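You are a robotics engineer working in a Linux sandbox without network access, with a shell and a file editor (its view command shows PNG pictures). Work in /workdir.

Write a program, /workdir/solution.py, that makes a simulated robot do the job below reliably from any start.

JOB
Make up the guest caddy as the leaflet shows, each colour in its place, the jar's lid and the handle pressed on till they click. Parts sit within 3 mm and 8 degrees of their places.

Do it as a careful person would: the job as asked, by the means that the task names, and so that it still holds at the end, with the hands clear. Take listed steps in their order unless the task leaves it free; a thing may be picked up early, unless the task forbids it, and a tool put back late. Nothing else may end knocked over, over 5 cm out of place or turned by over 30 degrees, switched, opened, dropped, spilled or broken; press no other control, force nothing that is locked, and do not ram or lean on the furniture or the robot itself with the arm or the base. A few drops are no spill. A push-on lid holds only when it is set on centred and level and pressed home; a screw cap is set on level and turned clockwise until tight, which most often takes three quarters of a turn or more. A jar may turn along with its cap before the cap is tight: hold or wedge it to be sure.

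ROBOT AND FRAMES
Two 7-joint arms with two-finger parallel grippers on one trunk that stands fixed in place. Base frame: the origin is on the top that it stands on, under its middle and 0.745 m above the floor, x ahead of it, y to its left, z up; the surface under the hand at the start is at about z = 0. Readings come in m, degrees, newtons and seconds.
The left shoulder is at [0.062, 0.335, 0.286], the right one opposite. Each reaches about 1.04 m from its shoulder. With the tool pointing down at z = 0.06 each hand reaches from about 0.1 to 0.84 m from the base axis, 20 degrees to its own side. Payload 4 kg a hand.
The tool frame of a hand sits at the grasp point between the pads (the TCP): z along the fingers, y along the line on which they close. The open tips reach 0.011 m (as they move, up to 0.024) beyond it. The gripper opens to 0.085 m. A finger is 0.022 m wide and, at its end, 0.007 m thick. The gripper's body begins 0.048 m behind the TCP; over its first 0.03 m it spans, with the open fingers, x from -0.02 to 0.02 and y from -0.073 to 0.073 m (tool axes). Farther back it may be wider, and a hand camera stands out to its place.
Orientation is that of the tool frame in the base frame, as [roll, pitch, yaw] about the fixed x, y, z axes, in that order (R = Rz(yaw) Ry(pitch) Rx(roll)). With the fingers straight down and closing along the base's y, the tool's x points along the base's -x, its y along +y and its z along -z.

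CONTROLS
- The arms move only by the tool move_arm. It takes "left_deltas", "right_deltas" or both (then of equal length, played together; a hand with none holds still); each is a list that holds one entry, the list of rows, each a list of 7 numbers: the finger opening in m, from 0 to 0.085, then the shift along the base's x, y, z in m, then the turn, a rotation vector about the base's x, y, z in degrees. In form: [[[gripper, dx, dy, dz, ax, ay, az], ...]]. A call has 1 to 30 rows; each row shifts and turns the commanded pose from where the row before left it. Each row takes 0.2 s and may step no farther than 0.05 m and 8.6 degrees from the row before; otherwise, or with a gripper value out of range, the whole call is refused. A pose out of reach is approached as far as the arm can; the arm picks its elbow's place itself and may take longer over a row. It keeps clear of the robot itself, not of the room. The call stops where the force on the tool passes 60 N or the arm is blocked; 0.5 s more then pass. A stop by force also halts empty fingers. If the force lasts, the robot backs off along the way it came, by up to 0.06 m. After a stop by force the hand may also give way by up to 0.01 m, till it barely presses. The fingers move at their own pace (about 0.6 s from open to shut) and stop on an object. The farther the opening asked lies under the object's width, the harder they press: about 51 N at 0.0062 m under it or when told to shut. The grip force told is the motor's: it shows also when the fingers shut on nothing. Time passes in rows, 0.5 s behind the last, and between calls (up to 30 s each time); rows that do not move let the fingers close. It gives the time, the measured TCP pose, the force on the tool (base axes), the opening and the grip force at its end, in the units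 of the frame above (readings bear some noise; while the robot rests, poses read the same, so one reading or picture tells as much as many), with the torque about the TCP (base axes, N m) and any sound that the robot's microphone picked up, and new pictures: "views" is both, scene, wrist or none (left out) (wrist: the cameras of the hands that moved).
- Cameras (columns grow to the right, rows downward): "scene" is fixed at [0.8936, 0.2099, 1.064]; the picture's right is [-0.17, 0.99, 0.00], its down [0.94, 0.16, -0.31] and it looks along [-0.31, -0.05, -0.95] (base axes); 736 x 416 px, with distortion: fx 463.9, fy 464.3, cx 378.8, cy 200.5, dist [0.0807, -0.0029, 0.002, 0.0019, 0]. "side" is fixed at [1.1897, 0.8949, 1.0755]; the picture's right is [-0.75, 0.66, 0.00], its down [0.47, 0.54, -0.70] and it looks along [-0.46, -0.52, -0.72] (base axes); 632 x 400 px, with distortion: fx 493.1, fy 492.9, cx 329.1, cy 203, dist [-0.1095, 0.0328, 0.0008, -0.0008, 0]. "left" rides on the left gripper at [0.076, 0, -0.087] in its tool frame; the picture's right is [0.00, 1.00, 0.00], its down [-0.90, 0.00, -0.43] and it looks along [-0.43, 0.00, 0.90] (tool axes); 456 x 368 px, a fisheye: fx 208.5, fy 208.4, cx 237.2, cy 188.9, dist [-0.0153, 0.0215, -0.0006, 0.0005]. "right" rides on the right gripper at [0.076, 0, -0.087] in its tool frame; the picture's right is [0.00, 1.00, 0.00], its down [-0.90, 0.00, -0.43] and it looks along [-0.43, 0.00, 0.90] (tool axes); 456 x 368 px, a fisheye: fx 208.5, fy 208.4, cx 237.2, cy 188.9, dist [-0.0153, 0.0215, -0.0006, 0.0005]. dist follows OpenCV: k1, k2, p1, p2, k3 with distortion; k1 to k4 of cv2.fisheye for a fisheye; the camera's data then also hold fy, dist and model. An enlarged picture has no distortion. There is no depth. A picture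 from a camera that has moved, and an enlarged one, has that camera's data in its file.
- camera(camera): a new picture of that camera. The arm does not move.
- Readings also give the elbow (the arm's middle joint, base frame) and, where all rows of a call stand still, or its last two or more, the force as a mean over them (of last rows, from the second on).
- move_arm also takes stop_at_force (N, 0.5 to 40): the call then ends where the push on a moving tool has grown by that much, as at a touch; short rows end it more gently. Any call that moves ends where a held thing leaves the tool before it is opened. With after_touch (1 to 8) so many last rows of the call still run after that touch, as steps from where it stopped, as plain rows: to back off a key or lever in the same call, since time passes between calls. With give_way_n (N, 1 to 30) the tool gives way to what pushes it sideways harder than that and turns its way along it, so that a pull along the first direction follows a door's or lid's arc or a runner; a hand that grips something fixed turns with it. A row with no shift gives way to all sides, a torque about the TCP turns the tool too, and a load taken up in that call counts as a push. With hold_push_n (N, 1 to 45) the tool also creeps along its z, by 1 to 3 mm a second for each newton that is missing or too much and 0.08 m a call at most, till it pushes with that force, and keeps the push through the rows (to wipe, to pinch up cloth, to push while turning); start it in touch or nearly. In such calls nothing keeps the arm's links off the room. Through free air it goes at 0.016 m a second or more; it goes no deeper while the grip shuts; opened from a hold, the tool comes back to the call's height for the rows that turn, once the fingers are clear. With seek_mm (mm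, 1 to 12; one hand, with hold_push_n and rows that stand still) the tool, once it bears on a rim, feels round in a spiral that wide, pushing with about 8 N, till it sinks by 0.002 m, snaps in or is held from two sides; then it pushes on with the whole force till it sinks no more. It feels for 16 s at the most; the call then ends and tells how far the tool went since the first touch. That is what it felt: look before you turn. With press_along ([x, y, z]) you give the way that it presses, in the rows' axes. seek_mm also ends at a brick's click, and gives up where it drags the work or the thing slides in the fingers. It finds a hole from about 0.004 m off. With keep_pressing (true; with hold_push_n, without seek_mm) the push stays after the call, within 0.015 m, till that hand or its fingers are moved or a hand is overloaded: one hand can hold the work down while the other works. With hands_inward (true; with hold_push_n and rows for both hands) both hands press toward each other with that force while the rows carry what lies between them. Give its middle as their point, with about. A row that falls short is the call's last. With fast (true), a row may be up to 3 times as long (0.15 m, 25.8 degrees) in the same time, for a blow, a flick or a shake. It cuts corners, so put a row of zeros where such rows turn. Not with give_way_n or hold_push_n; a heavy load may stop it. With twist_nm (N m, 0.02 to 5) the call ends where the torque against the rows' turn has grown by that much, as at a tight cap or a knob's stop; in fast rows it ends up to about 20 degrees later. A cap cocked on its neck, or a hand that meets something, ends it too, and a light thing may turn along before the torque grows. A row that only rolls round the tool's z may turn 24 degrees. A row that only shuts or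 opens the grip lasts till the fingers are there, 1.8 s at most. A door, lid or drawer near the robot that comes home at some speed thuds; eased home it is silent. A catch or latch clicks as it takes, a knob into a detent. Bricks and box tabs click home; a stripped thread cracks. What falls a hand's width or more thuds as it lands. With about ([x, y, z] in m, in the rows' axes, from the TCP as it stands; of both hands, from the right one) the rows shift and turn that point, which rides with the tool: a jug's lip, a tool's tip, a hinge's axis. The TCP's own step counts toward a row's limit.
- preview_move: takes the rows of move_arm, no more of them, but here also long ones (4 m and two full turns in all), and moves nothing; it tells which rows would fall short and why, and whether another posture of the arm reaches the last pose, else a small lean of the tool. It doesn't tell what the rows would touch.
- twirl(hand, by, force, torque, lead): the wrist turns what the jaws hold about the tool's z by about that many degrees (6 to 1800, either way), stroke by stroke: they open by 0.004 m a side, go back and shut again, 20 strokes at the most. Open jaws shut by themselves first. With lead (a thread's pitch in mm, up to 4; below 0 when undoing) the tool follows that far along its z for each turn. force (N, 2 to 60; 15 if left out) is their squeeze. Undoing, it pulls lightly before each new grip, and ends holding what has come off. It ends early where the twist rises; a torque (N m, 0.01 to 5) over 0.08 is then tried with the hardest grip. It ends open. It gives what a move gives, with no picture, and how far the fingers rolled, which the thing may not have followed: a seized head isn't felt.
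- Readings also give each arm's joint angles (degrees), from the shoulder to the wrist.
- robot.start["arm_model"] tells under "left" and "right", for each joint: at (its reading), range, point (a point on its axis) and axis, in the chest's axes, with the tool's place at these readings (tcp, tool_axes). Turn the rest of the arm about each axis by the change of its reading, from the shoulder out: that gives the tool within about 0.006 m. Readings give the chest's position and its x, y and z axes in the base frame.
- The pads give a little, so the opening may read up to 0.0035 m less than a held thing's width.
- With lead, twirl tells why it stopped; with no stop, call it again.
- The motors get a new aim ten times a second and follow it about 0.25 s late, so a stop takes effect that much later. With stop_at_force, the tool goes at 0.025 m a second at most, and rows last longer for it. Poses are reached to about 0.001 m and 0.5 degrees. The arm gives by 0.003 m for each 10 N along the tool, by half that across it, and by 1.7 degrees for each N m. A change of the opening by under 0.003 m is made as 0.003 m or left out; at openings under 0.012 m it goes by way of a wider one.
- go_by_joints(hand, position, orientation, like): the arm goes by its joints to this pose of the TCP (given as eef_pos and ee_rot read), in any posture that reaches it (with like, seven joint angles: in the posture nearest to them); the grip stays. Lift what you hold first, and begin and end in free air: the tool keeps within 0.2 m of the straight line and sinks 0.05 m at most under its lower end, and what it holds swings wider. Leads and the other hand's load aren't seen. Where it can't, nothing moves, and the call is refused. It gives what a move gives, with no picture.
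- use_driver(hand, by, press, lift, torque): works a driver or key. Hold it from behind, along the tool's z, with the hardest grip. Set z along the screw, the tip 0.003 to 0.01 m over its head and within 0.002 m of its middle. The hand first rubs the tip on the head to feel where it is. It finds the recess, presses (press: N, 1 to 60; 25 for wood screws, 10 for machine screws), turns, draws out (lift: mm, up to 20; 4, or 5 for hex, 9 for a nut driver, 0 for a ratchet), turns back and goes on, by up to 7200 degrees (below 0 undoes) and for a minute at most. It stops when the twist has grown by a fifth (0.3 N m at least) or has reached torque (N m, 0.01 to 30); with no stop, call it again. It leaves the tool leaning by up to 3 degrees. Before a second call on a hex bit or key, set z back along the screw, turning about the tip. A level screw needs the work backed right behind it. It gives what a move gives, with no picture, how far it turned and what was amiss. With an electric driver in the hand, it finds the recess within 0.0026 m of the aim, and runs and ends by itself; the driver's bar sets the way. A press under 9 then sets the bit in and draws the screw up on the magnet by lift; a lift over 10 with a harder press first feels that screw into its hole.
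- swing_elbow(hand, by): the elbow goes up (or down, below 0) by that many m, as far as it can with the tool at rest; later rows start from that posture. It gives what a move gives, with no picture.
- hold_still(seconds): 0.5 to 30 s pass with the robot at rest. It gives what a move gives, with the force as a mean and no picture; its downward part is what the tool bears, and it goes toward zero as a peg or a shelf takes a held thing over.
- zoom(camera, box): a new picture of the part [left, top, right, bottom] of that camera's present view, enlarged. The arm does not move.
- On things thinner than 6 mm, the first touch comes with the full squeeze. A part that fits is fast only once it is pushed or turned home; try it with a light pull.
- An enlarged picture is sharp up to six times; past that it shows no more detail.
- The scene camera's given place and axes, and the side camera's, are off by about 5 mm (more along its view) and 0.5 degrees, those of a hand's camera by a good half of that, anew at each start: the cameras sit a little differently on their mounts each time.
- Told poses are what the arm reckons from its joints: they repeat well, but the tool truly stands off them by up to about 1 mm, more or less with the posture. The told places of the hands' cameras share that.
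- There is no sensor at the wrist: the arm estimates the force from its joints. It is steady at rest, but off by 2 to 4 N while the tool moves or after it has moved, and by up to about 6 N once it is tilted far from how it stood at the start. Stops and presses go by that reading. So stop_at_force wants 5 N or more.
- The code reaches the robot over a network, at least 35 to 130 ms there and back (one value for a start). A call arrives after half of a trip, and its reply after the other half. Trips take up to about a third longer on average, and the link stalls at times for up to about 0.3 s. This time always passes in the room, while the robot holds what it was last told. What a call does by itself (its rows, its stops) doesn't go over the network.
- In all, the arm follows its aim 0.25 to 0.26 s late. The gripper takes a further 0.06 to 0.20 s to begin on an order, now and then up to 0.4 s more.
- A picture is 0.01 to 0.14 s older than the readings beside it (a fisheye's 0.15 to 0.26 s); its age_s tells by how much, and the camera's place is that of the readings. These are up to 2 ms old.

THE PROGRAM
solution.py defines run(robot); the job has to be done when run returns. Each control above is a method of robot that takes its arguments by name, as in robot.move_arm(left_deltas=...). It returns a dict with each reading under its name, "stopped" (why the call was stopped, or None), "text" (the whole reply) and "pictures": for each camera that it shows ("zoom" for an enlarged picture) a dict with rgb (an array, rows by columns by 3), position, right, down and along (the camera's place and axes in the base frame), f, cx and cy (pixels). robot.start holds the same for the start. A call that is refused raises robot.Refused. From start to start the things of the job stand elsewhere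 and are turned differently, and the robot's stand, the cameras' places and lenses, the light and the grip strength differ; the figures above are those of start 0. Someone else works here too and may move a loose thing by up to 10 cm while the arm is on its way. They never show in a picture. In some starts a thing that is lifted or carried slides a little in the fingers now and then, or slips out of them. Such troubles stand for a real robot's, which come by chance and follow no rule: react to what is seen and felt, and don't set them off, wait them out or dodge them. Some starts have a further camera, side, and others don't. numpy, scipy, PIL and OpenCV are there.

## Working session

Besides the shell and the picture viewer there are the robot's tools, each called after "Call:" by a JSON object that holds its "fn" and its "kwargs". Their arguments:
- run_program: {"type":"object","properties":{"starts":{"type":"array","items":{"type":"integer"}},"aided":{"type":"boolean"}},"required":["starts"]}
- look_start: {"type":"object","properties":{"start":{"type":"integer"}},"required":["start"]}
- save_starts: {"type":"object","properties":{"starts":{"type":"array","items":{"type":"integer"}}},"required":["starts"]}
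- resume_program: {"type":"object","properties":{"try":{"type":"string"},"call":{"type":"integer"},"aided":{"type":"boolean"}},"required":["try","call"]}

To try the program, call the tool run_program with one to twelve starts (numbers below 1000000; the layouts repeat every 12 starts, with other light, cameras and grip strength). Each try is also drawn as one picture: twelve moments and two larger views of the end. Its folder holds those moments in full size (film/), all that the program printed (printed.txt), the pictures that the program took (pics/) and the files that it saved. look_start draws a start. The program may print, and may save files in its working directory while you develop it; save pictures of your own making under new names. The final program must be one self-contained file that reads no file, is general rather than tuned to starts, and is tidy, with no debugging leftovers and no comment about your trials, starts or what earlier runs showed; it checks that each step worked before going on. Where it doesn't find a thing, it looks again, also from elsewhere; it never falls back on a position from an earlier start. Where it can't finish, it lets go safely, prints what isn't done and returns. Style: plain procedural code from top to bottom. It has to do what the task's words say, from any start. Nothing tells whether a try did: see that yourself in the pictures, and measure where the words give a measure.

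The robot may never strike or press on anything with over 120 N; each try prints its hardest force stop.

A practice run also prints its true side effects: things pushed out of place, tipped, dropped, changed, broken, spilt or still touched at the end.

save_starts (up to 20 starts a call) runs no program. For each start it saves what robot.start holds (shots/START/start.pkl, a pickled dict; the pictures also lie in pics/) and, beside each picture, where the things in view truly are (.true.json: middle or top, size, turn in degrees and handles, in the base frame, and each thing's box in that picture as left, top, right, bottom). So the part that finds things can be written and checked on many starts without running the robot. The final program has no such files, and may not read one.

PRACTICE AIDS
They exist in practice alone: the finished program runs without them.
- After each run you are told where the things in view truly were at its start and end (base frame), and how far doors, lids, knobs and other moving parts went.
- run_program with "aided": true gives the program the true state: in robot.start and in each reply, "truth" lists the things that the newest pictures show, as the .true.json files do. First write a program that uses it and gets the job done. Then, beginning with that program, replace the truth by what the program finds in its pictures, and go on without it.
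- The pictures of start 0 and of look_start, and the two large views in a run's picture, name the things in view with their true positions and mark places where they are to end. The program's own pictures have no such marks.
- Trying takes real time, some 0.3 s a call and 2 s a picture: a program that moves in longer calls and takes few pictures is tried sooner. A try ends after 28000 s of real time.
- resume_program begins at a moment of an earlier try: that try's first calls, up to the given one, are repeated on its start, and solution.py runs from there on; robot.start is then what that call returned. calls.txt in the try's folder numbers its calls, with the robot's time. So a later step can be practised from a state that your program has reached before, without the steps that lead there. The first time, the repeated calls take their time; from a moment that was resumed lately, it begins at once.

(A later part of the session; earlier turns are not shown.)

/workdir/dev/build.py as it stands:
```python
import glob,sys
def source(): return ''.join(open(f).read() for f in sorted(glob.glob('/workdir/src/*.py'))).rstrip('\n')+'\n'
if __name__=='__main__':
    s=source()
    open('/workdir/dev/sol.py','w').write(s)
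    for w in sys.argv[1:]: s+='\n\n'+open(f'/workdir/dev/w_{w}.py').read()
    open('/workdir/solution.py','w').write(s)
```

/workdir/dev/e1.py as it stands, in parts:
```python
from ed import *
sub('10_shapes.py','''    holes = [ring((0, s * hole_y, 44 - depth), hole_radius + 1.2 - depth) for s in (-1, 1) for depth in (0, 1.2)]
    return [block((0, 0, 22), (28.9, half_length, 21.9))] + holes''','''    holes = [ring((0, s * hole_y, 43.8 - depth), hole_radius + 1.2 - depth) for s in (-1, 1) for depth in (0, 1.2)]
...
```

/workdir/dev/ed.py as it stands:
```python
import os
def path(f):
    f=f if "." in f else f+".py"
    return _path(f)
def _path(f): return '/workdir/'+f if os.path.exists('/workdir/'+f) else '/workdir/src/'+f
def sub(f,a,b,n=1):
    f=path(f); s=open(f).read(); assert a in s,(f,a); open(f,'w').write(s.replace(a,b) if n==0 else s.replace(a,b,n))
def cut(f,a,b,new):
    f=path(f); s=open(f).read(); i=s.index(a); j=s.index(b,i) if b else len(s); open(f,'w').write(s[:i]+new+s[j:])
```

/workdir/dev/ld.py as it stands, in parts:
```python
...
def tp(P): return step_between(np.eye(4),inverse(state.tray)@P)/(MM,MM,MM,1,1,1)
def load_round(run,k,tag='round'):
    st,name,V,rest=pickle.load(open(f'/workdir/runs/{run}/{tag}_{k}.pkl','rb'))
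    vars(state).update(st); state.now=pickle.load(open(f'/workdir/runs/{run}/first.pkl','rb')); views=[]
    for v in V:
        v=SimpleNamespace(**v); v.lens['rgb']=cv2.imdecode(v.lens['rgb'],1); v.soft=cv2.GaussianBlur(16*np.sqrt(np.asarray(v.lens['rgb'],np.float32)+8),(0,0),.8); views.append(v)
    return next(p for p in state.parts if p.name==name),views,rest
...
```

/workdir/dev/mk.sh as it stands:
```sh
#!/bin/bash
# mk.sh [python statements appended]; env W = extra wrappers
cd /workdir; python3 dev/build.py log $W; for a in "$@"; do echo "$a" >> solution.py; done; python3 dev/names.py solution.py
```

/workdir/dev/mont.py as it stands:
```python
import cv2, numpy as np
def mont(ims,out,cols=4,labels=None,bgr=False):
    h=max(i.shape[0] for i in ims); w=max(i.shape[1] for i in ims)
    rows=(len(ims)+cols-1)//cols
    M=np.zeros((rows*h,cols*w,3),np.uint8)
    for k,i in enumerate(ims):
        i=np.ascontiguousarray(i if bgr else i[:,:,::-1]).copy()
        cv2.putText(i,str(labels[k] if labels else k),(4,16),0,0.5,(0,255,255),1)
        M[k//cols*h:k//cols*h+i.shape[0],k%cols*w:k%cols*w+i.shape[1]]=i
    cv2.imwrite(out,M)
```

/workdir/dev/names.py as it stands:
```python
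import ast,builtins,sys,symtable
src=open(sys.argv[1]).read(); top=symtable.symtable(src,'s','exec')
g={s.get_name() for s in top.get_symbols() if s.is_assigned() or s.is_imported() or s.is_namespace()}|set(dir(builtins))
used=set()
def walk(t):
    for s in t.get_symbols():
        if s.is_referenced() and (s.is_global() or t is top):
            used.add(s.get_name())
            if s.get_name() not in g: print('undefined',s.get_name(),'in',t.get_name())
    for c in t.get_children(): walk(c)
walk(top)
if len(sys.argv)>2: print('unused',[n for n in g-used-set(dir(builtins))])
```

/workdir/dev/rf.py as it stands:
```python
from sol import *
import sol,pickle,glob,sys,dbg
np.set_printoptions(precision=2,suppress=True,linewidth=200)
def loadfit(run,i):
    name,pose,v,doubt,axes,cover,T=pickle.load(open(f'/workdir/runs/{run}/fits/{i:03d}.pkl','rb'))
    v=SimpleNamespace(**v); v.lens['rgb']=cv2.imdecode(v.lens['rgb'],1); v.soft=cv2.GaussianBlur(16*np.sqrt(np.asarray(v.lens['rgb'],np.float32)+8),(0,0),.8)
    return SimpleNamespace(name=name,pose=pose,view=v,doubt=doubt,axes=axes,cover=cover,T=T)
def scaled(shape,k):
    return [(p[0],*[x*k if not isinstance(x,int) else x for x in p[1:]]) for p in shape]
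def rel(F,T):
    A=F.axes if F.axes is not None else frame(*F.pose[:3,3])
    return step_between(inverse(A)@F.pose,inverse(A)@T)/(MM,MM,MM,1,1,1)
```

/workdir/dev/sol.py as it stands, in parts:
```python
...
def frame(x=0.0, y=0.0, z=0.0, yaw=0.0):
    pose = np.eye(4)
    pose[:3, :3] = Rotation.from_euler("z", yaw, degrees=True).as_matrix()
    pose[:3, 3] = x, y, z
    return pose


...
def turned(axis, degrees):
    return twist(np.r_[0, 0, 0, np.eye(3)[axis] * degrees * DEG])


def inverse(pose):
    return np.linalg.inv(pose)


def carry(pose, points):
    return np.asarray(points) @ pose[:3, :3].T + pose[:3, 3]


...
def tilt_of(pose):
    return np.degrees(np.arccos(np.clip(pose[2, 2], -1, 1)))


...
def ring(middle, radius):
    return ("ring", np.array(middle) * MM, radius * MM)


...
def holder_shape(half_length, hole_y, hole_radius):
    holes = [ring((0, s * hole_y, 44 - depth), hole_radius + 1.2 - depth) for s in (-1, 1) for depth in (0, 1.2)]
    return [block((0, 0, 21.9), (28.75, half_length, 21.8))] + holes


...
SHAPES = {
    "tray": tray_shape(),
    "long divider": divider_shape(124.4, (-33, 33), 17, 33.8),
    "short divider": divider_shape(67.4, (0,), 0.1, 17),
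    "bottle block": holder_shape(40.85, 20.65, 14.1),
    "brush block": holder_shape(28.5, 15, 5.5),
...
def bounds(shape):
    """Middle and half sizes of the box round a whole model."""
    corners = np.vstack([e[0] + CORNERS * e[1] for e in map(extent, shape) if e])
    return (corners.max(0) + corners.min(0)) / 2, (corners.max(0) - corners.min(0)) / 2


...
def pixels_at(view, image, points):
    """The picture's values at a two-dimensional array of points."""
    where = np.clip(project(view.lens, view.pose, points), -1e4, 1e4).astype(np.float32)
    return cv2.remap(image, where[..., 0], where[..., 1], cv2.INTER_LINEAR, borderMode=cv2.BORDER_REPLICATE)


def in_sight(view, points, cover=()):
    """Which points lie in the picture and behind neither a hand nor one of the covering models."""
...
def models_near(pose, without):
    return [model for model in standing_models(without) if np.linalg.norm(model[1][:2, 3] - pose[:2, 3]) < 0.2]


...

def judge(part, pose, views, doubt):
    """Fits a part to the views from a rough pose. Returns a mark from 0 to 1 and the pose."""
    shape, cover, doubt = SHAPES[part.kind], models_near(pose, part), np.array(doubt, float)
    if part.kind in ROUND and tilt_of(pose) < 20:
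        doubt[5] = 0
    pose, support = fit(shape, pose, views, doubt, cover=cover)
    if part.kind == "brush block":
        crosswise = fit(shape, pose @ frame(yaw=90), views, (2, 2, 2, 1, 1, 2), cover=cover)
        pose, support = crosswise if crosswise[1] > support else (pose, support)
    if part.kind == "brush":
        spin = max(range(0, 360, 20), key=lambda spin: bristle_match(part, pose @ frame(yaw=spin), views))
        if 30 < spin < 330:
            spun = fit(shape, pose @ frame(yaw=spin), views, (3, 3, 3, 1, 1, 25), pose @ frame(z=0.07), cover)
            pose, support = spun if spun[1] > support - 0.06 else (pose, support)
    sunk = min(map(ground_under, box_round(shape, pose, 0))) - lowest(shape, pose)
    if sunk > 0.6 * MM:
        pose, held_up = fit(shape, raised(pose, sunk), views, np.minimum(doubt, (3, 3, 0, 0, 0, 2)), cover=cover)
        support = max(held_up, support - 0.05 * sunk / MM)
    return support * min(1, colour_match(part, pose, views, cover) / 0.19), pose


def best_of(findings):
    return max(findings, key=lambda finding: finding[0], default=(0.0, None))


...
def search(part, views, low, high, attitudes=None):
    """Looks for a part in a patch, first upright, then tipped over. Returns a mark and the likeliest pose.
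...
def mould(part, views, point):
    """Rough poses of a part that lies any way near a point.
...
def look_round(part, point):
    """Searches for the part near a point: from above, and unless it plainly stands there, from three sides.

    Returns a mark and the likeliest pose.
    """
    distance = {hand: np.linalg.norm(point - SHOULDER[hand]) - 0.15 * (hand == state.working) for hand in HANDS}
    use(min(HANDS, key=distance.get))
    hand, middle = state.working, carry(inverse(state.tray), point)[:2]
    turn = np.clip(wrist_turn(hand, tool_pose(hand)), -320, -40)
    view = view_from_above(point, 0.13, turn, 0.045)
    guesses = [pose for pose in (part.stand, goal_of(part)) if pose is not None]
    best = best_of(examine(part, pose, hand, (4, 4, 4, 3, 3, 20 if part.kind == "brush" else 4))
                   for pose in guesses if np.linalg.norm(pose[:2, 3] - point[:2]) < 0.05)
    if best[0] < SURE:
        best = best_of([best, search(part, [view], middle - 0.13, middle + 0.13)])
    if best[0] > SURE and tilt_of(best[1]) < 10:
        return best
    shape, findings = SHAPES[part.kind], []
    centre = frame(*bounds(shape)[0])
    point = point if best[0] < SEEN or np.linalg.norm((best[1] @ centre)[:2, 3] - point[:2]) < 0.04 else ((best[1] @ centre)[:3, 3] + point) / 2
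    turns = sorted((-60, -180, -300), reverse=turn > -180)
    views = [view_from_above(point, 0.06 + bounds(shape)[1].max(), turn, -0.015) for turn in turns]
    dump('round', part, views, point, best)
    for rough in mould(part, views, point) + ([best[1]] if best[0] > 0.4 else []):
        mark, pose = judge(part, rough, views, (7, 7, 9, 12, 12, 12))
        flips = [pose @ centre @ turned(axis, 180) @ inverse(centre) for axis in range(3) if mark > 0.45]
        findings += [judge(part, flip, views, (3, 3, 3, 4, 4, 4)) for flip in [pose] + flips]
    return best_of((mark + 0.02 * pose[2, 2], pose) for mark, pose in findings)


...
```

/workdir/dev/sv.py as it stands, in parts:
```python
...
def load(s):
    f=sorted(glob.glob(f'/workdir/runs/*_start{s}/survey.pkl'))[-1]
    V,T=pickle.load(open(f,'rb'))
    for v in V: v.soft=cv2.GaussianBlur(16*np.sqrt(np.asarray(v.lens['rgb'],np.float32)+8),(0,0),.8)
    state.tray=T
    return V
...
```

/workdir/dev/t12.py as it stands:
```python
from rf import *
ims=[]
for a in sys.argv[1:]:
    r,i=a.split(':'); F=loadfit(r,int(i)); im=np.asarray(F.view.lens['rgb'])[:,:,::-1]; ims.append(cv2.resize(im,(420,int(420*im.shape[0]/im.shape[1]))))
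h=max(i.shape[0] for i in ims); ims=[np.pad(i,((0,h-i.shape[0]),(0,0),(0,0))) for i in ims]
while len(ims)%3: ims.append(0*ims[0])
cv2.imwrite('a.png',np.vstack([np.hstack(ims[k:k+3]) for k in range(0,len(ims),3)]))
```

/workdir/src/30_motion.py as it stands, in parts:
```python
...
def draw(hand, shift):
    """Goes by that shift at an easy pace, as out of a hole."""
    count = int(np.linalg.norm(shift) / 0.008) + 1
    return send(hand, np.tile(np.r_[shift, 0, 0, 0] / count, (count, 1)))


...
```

View /workdir/dev/a.png

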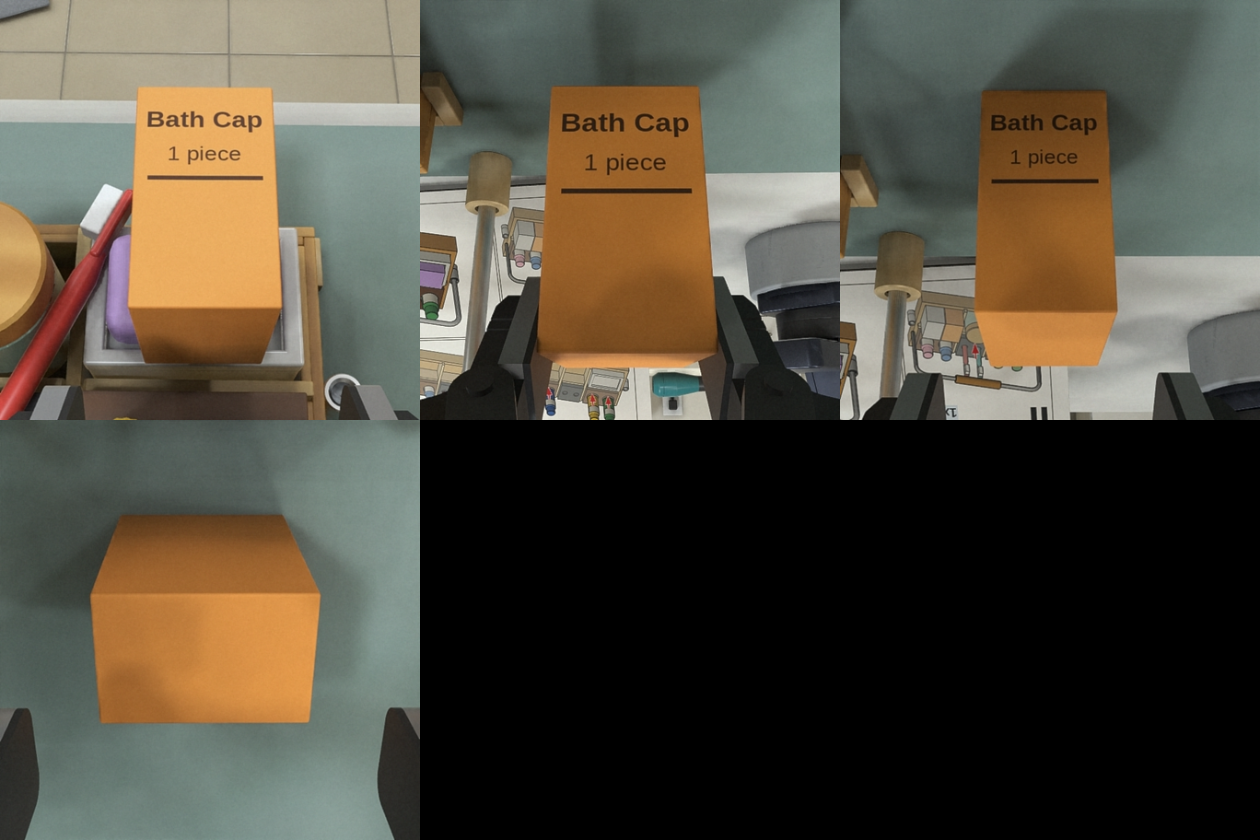

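```bash
cd /workdir && cat dev/t_leaf.py | head -30; ls runs/004_start10/pics runs/005_start10/pics runs/002_start0/pics | head -80
```

```text
from sv import *
ims=[]
for s in SS:
    V=setup(s); row=[]
    v=[v for v in V if v.camera=='scene'][0]
    y,x=np.meshgrid(np.arange(-.3,.3,.002),np.arange(-.3,-.05,.002))
    for v in (V[-1],):
        im=pixels_at(v,v.lens['rgb'],carry(state.tray,np.stack([x,y,0*x-.012],-1))); im=cv2.resize(im,None,fx=2,fy=2)
        for xx in(-.14,-.16,-.18,-.2,-.22): im[int((xx+.3)*1000),::4]=(255,0,0)
        for yy in(-.2,0,.2): im[::4,int((yy+.3)*1000)]=(255,0,0)
        ims.append(im)
mont(ims,'a.png',3,SS)
runs/002_start0/pics:
000_left.json
000_left.png
000_right.json
000_right.png
000_scene.json
000_scene.png
000_side.json
000_side.png
002_zoom.json
002_zoom.png
003_zoom.json
003_zoom.png
004_zoom.json
004_zoom.png
005_zoom.json
005_zoom.png
006_zoom.json
006_zoom.png
007_zoom.json
007_zoom.png
008_zoom.json
008_zoom.png
009_zoom.json
009_zoom.png

runs/004_start10/pics:
000_left.json
000_left.png
000_right.json
000_right.png
000_scene.json
000_scene.png
000_side.json
000_side.png
008_left.json
008_left.png
009_zoom.json
009_zoom.png
010_zoom.json
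010_zoom.png
011_zoom.json
011_zoom.png
012_zoom.json
012_zoom.png
013_zoom.json
013_zoom.png
028_left.json
028_left.png
030_left.json
030_left.png
033_left.json
033_left.png
035_left.json
035_left.png
037_left.json
037_left.png
039_left.json
039_left.png
042_left.json
042_left.png

runs/005_start10/pics:
000_left.json
000_left.png
000_right.json
000_right.png
000_scene.json
000_scene.png
000_side.json
000_side.png
003_zoom.json
003_zoom.png
004_zoom.json
004_zoom.png
005_zoom.json
005_zoom.png
006_zoom.json
006_zoom.png
007_zoom.json
```

```bash
cd /workdir && python3 - <<'E'
import cv2,numpy as np,glob
fs=sorted(glob.glob('runs/002_start0/pics/*zoom.png'))
ims=[cv2.resize(cv2.imread(f),(400,240)) for f in fs[:12]]
for im,f in zip(ims,fs): cv2.putText(im,f[-12:-9],(5,20),0,.7,(0,0,255),2)
while len(ims)%4: ims.append(ims[0]*0)
cv2.imwrite('dev/a.png',np.vstack([np.hstack(ims[i:i+4]) for i in range(0,len(ims),4)]))
E
```

```text
(no output)
```

View /workdir/dev/a.png

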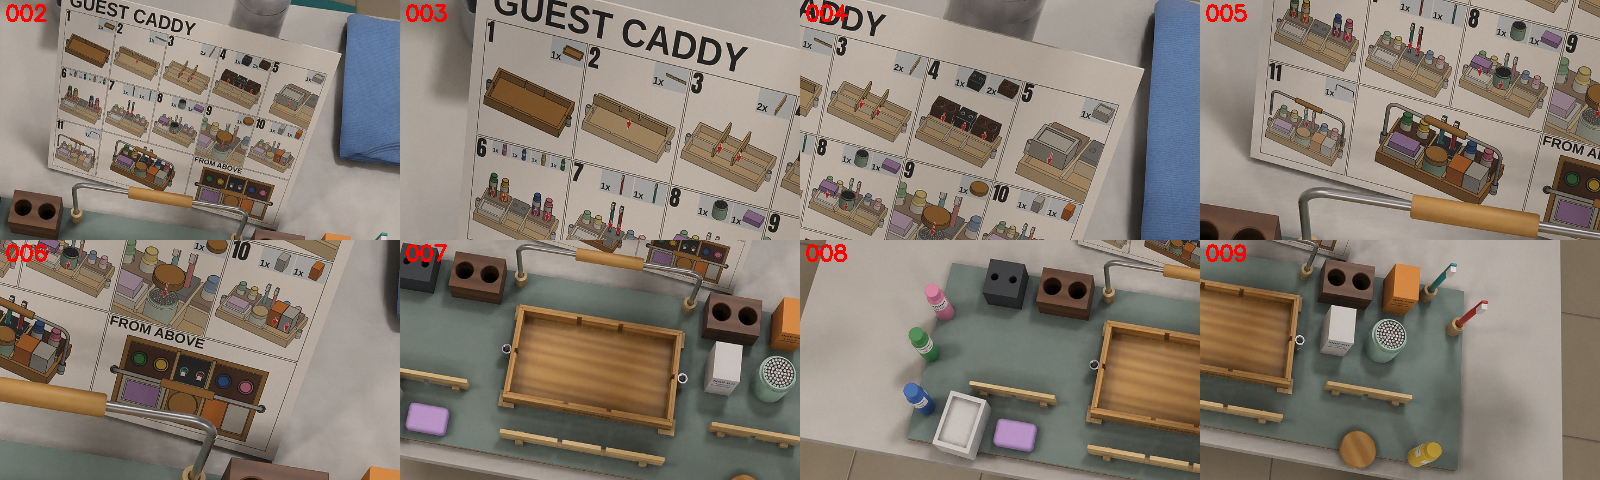

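```bash
cd /workdir && grep -H "dump round.*carton" runs/0*/log.txt | cut -c1-90; cd dev; python3 - <<'E'
from ld import *
import re,subprocess
L=subprocess.getoutput('grep -H "dump round.*carton" /workdir/runs/029*/log.txt').split('\n')
rows=[]
for l in L[:5]:
    run=l.split('/')[3]; k=int(re.search(r'round (\d+)',l)[1])
    part,views,rest=load_round(run,k)
    rows.append(np.vstack([cv2.resize(v.lens['rgb'],(330,330)) for v in views]))
cv2.imwrite('a.png',np.hstack(rows)[:,:,::-1])
E
```

```text
runs/029_start1009/log.txt:[834] dump round 2 orange carton
runs/029_start1010/log.txt:[749] dump round 2 orange carton
runs/029_start1011/log.txt:[909] dump round 5 orange carton
runs/029_start1016/log.txt:[1078] dump round 8 orange carton
runs/029_start1016/log.txt:[1158] dump round 9 white carton
```

View /workdir/dev/a.png

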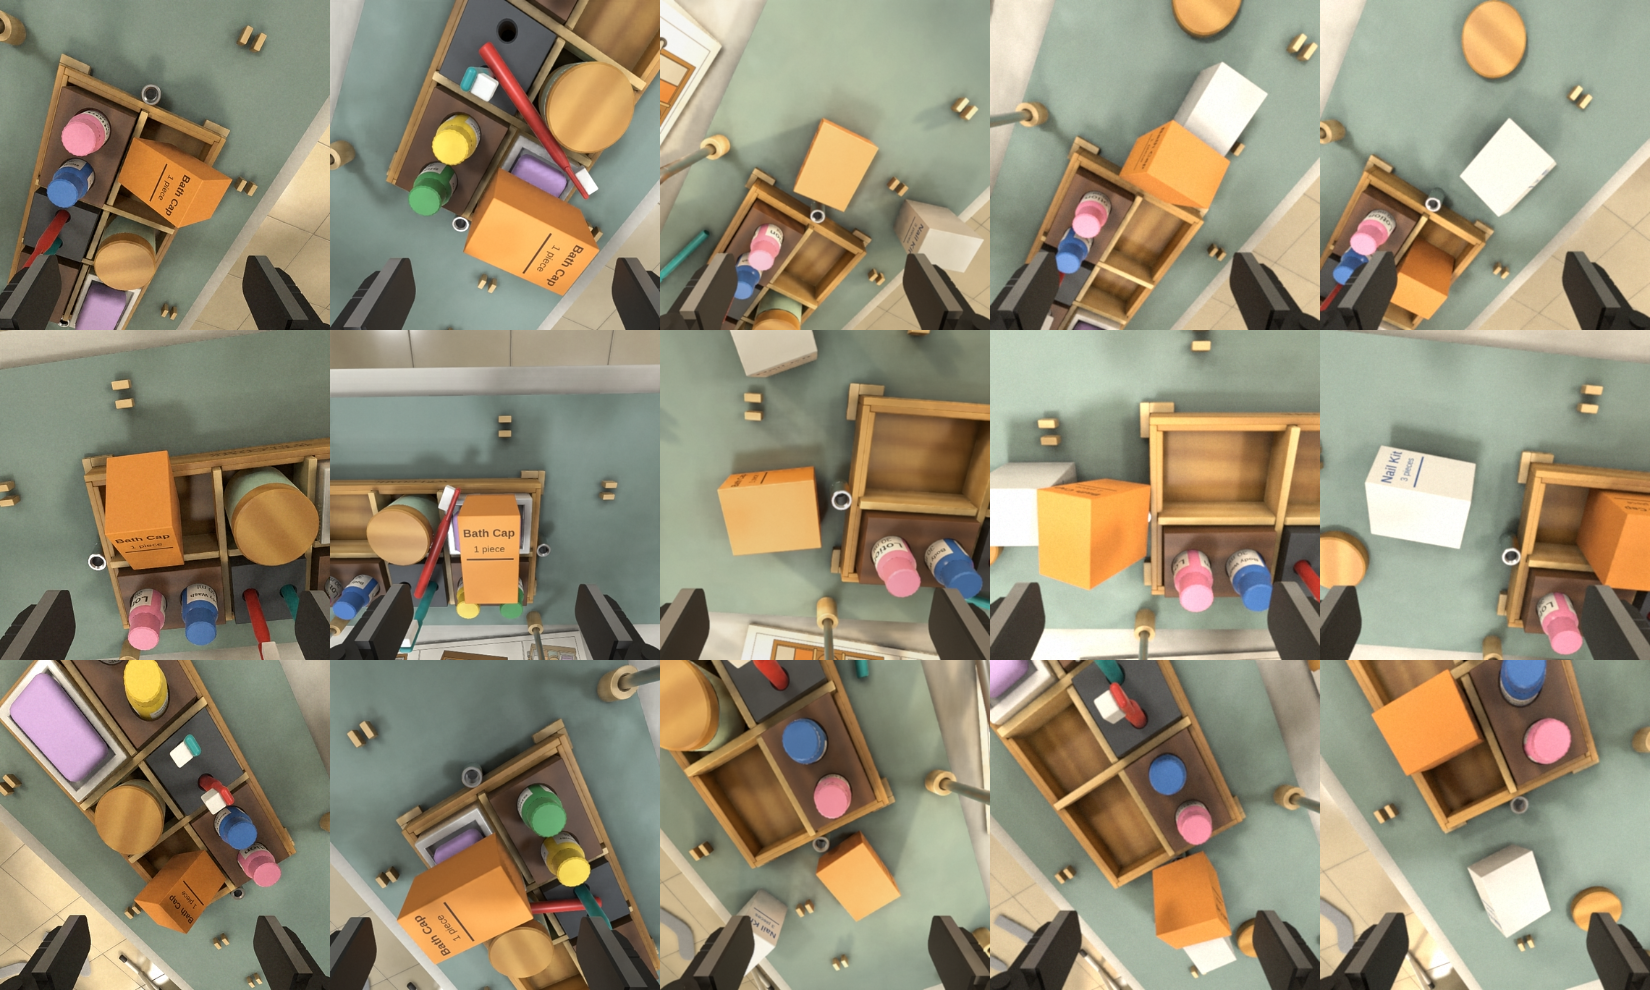

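```bash
cd /workdir && python3 - <<'E'
import cv2,numpy as np,glob,json
ims=[]
for run in ('029_start1011','029_start1016','029_start1009'):
    fs=[f for f in sorted(glob.glob(f'runs/{run}/pics/0*zoom.png')) if json.load(open(f[:-3]+'json'))['position'][2]>1]
    ims.append(cv2.resize(cv2.imread(fs[-2]),(400,400))); ims.append(cv2.resize(cv2.imread(fs[-1]),(400,400)))
cv2.imwrite('dev/a.png',np.vstack([np.hstack(ims[0::2]),np.hstack(ims[1::2])]))
E
```

```text
(no output)
```

View /workdir/dev/a.png

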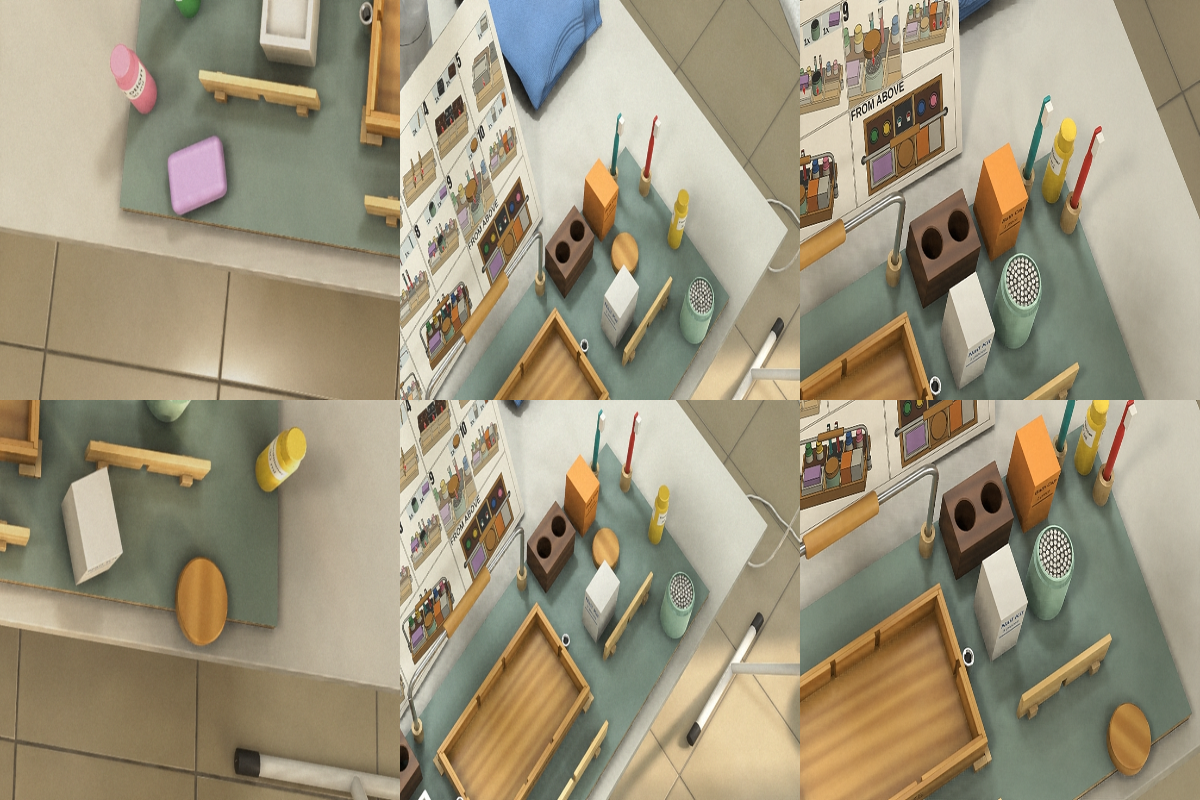

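```bash
cd /workdir && grep -H "dump round" runs/029*/log.txt | sed 's/runs.029_start//; s/.log.txt.*dump round//' | tr '\n' ';'; cat dev/t5.py; cd dev; cat > t15.py <<'E'
from ld import *
# t15.py RUN:K : flips of the best pose
for a in sys.argv[1:]:
    run,k=a.split(':'); part,views,(point,best)=load_round(run,int(k)); sol.note=lambda *a:None
    shape=SHAPES[part.kind]; centre=frame(*bounds(shape)[0]); F=[]
    for rough in mould(part, views, point) + ([best[1]] if best[0] > 0.4 else []):
        F.append(judge(part, rough, views, (7, 7, 9, 12, 12, 12)))
    mark,pose=best_of(F); print(a,part.name,[round(f[0],2) for f in F])
    for flip in [pose]+[pose @ centre @ turned(axis, 180) @ inverse(centre) for axis in range(3)]:
        m,p=judge(part, flip, views, (3, 3, 3, 4, 4, 4)); print('  ',round(m,3),round(tilt_of(p)),tp(p), part.kind=='carton' and print_match(part,p,views))
    cv2.imwrite('a.png',np.hstack([np.vstack([v.lens['rgb'],dbg.draw(sol,v,[(shape,pose)],1,models_near(pose,part))]) for v in views])[:,:,::-1])
E
python3 t15.py 029_start1008:1
```

```text
1008 1 right bottle block;1008 2 yellow bottle;1008 3 yellow bottle;1008 4 teal toothbrush;1009 1 yellow bottle;1009 2 orange carton;1010 1 red toothbrush;1010 2 orange carton;1010 3 handle;1011 1 long divider;1011 2 long divider;1011 3 right short divider;1011 4 teal toothbrush;1011 5 orange carton;1012 1 left short divider;1014 1 left bottle block;1014 2 blue bottle;1014 3 pink bottle;1014 4 pink bottle;1014 5 pink bottle;1014 6 handle;1015 1 jar;1015 2 jar;1015 3 handle;1015 4 handle;1016 1 teal toothbrush;1016 2 teal toothbrush;1016 3 jar;1016 4 jar;1016 5 jar;1016 6 jar;1016 7 jar;1016 8 orange carton;1016 9 white carton;1017 1 left short divider;from ld import *
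from mont import mont
sol.note=lambda *a:None
ims=[]
for a in sys.argv[1:]:
    run,k=a.split(':')
    part,views,rest=load_round(run,int(k)); t=time.time()
    R=mould(part,views,rest[0]); print(a,part.name,'t',round(time.time()-t,1)); F=[]
    c=frame(*bounds(SHAPES[part.kind])[0])
    for r in R:
        m,p=judge(part,r,views,(4,4,5,6,6,6)); F.append((m,p))
        print('  ',tp(r@c).round(),'->',round(m,2),tp(p@c).round(),round(tilt_of(p)),round(colour_match(part,p,views,models_near(p,part)),2))
    for v in views:
        ims.append(cv2.resize(dbg.draw(sol,v,[(SHAPES[part.kind],best_of(F)[1])],2),None,fx=.3,fy=.3,interpolation=cv2.INTER_AREA))
mont(ims,'a.png',6)
029_start1008:1 right bottle block [np.float64(0.88), np.float64(0.39)]
   0.88 0 [ -42.35   94.66   32.3    -0.16    0.07 -179.48] False
   0.969 180 [ -42.22   94.53   76.      0.76 -179.79   -0.23] False
   0.972 180 [ -42.22   94.53   76.   -179.86   -0.75    0.31] False
   0.882 0 [-42.34  94.66  32.3    0.04   0.1    0.51] False
```

View /workdir/dev/a.png

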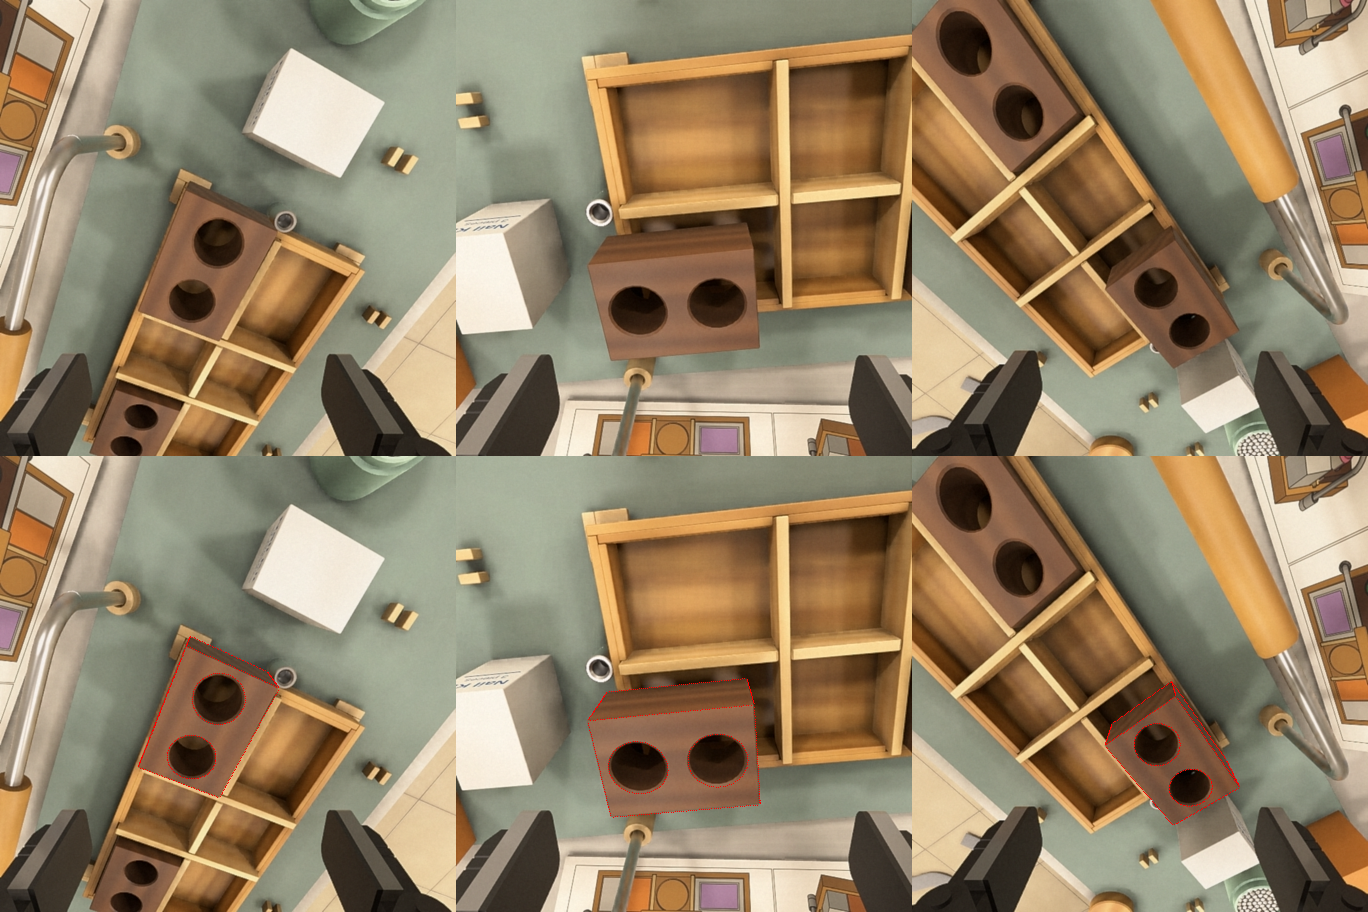

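```bash
cd /workdir && python3 dev/st.py 029_start1008 "right bottle block" | grep -E "plan|grip|look_after" | cut -c1-110; cd dev; python3 t12.py $(python3 st.py 029_start1008 "right bottle block" | grep -E "fit .* (grip|look_after)" | awk '{print "029_start1008:"$3}' | tail -6)
```

```text
    [209] plan right bottle block place left 0.058 0.071 11.7036 
    [217] fit 27 grip bottle block 0.96 [0.29 -0.5 0.01 0.14 0.08 0.03] 
    [232] plan right bottle block place left 0.058 0.071 10.8617 
    [239] fit 28 grip bottle block 0.96 [-0.12 0.26 0.14 -0.02 -0.03 0.06] 
    [268] plan right bottle block rest left 0.058 0.071 14.1647 
    [276] fit 30 grip bottle block 1.0 [0.75 -0.14 0.05 0.05 -0.48 0.26] 
    [296] fit 32 look_after bottle block 1.0 [-0.15 -0.01 -0.47 -0.29 0.29 0.19] 
    [296] plan right bottle block rest left 0.058 0.071 12.6385 
    [306] fit 33 grip bottle block 0.96 [-0.24 0.96 -0.77 0.31 -0.05 0.19] 
    [322] fit 35 look_after bottle block 0.95 [0.12 0.01 -1.54 0.03 -0.14 0.01] 
    [322] plan right bottle block place left 0.058 0.071 14.824 
    [330] fit 36 grip bottle block 0.94 [0.1 0.28 0.09 0.06 0.17 -0.09] 
    [354] fit 39 look_after bottle block 0.91 [-0.05 -0.02 0.66 -0.08 0.07 -0.09] 
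```

View /workdir/dev/a.png

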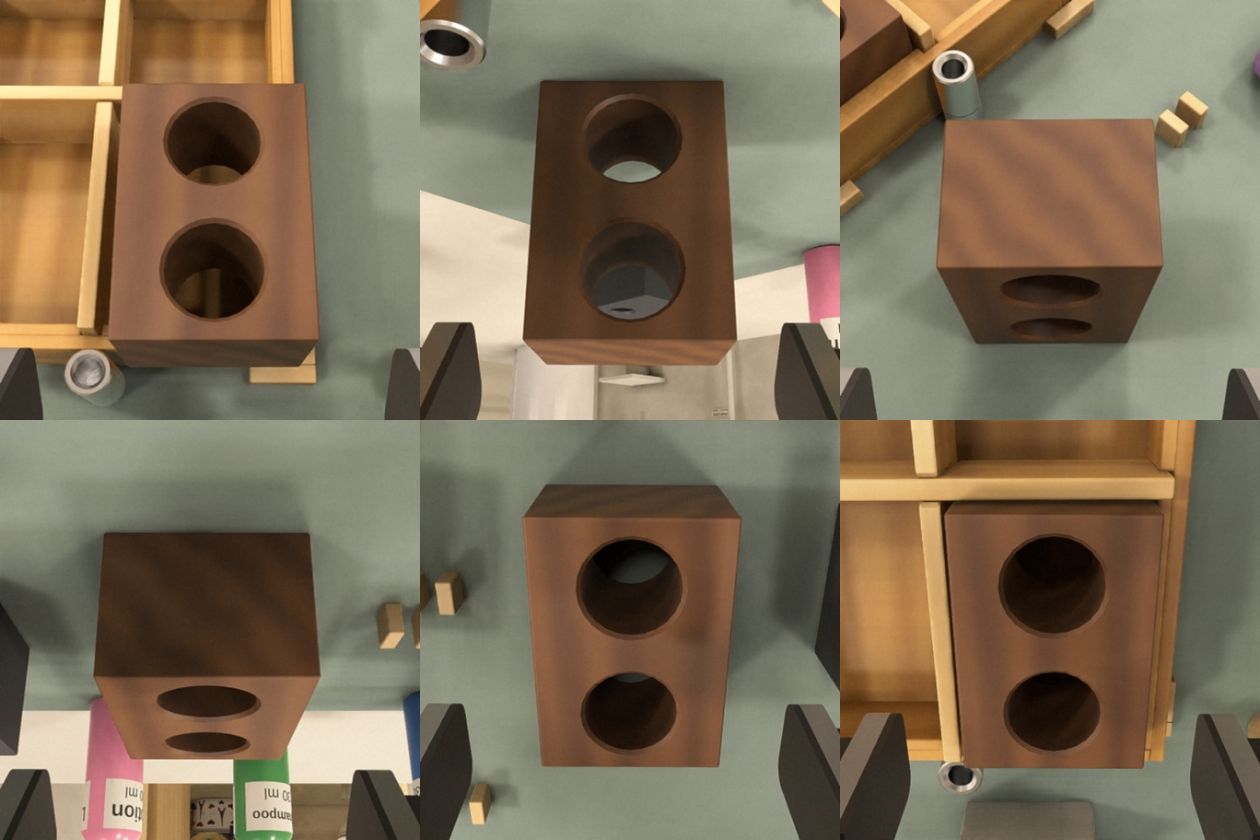

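```bash
cd /workdir && python3 - <<'E'
import sys; sys.path.insert(0,'dev')
from ed import *
sub('10_shapes','''    holes = [ring((0, s * hole_y, 44 - depth), hole_radius + 1.2 - depth) for s in (-1, 1) for depth in (0, 1.2)]
''','''    holes = [ring((0, s * hole_y, 21.95 + end * (22.05 - depth)), hole_radius + 1.2 - depth)
             for s, end, depth in product((-1, 1), (-1, 1), (0, 1.2))]
''')
sub('25_find','def judge(part','''def print_match(part, pose, views):
    """How much more print the upper halves of a carton's narrow faces show than the lower halves."""
    y, z = np.meshgrid(np.linspace(-0.014, 0.014, 30), np.linspace(0.004, 0.027, 40))
    cover, match = [(SHAPES[part.kind], pose), *models_near(pose, part)], 0.0
    for view, x in product(views, (-0.0275, 0.0275)):
        halves = [carry(pose, np.stack([np.full_like(y, x), y, 0.035 + s * z], -1)) for s in (1, -1)]
        seen = np.all([in_sight(view, half.reshape(-1, 3), cover).reshape(y.shape)[1:] for half in halves], 0)
        upper, lower = (np.abs(np.diff(pixels_at(view, view.soft, half), axis=0)).sum(2) for half in halves)
        match += np.mean((upper - lower) * seen)
    return match


def rightness(part, pose, views):
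    """A small bonus for a pose that has the part the right way up, where the outline can hardly tell."""
    if part.kind == "carton":
        return 0.02 * pose[2, 2] + np.clip(0.03 * print_match(part, pose, views), -0.06, 0.06)
    return (0.07 if part.kind == "dish" else 0.02) * pose[2, 2]


def judge(part''')
sub('45_look','mark + 0.02 * pose[2, 2], pose','mark + rightness(part, pose, views), pose')
E
dev/mk.sh; cd dev; python3 t15.py 029_start1008:1 029_start1009:2 029_start1010:2 029_start1011:5 029_start1016:8 029_start1016:9 029_start1015:1 029_start1015:2; python3 st.py 029_start1015 "^jar$" | cut -c1-150
```

```text
029_start1008:1 right bottle block [np.float64(0.88), np.float64(0.39)]
   0.88 0 [ -42.34   94.66   32.3    -0.15    0.07 -179.5 ] False
   0.876 180 [ -42.26   94.63   76.12    0.8  -179.89   -0.07] False
   0.875 180 [ -42.26   94.64   76.11 -179.97   -0.8     0.16] False
   0.881 0 [-42.35  94.67  32.3    0.06   0.11   0.51] False
029_start1009:2 orange carton [np.float64(0.99), np.float64(0.48)]
   0.992 131 [ 69.77  84.64  73.24 163.44   0.63 -75.01] -36.795666
   0.992 49 [16.7  84.25 27.59 -0.17 49.31  0.42] 36.789127
   0.993 49 [  16.71   84.25   27.58  -74.89   -0.27 -163.23] 36.7931
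   0.991 131 [  69.77   84.64   73.24    0.51 -130.7     0.21] -36.791283
029_start1010:2 orange carton [np.float64(0.96), np.float64(0.29)]
   0.968 90 [   1.46  -82.13   94.03 -126.98   -0.39 -127.18] 44.20708
   0.971 90 [ 71.46 -81.67  94.14   0.32 -90.08   0.27] -44.154724
   0.969 90 [  71.45  -81.67   94.12  127.19    0.44 -127.02] -44.244343
   0.968 90 [  1.47 -82.14  94.02  -0.29  89.9    0.31] 44.165634
029_start1011:5 orange carton [np.float64(0.96), np.float64(0.96)]
   0.958 90 [-21.54 223.94  20.5   89.94   7.96   7.37] -9.811213
   0.959 90 [ -9.69 154.96  20.2  -89.55  -7.34   7.94] 9.783489
   0.957 90 [  -9.68  154.96   20.26   10.02 -121.83 -122.2 ] 9.790259
   0.953 90 [ -21.53  223.96   20.5   -10.81  122.58 -122.13] -9.746903
029_start1016:8 orange carton [np.float64(0.94), np.float64(0.34)]
   0.94 28 [ -0.57 149.36  29.92  14.24  41.31 172.3 ] 9.874915
   0.94 152 [  10.93  180.66   91.46   -3.36 -166.08   39.79] -9.872841
   0.942 152 [ 10.94 180.66  91.45 152.55  -3.1  -12.6 ] -9.878957
   0.938 28 [ -0.56 149.32  29.91 -26.93   9.26  -2.29] 9.865309
029_start1016:9 white carton [np.float64(0.98), np.float64(0.25)]
   0.977 89 [ 38.97 176.82  29.92 -88.7  -15.85 -24.9 ] 19.857363
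   0.976 91 [ 45.9  246.48  30.95  87.8  -24.87  15.82] -19.812572
   0.976 91 [  45.9   246.47   30.94   32.44  114.53 -115.45] -19.873222
   0.977 89 [ 38.97 176.83  29.89 -19.85 111.   110.14] 19.83755
029_start1015:1 jar [np.float64(0.48), np.float64(0.42), np.float64(0.43), np.float64(0.46), np.float64(0.42)]
   0.477 125 [ 138.14   92.66  117.18 -146.38  -35.44   75.94] False
   0.0 55 [90.12 92.57 82.85 11.24 53.84 25.43] False
   0.0 55 [  90.12   92.57   82.85  -71.35   14.89 -137.42] False
   0.467 125 [ 138.2    93.32  117.     29.76 -122.45  -13.77] False
029_start1015:2 jar [np.float64(0.6), np.float64(0.59), np.float64(0.55), np.float64(0.65), np.float64(0.62), np.float64(0.27)]
   0.644 92 [-288.02  132.94   64.24  100.96   46.3    98.42] False
   0.536 88 [-229.39  134.19   61.76  -35.39  -82.71   38.95] False
   0.543 88 [-229.39  134.2    61.8    96.89  -41.48  -99.74] False
   0.648 92 [-288.02  132.93   64.27  -39.2    85.62  -35.67] False
== 029_start1015
 * jar
    [555] plan jar place left 0.056 0.069 15.3766 
    [562] fit 90 grip jar 0.94 [0.33 -0.45 0.03 0.23 -0.04 0. ] 
    [572] DROP jar 
    [573] LOST jar [4.9 136.6 121.5 0.1 -0.0 0.1] 
    [620] find_again jar 0.6 [-288.0 132.9 64.2 -39.2 85.6 -35.6] 
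    [620] FAILED jar there is no way to take the jar 
```

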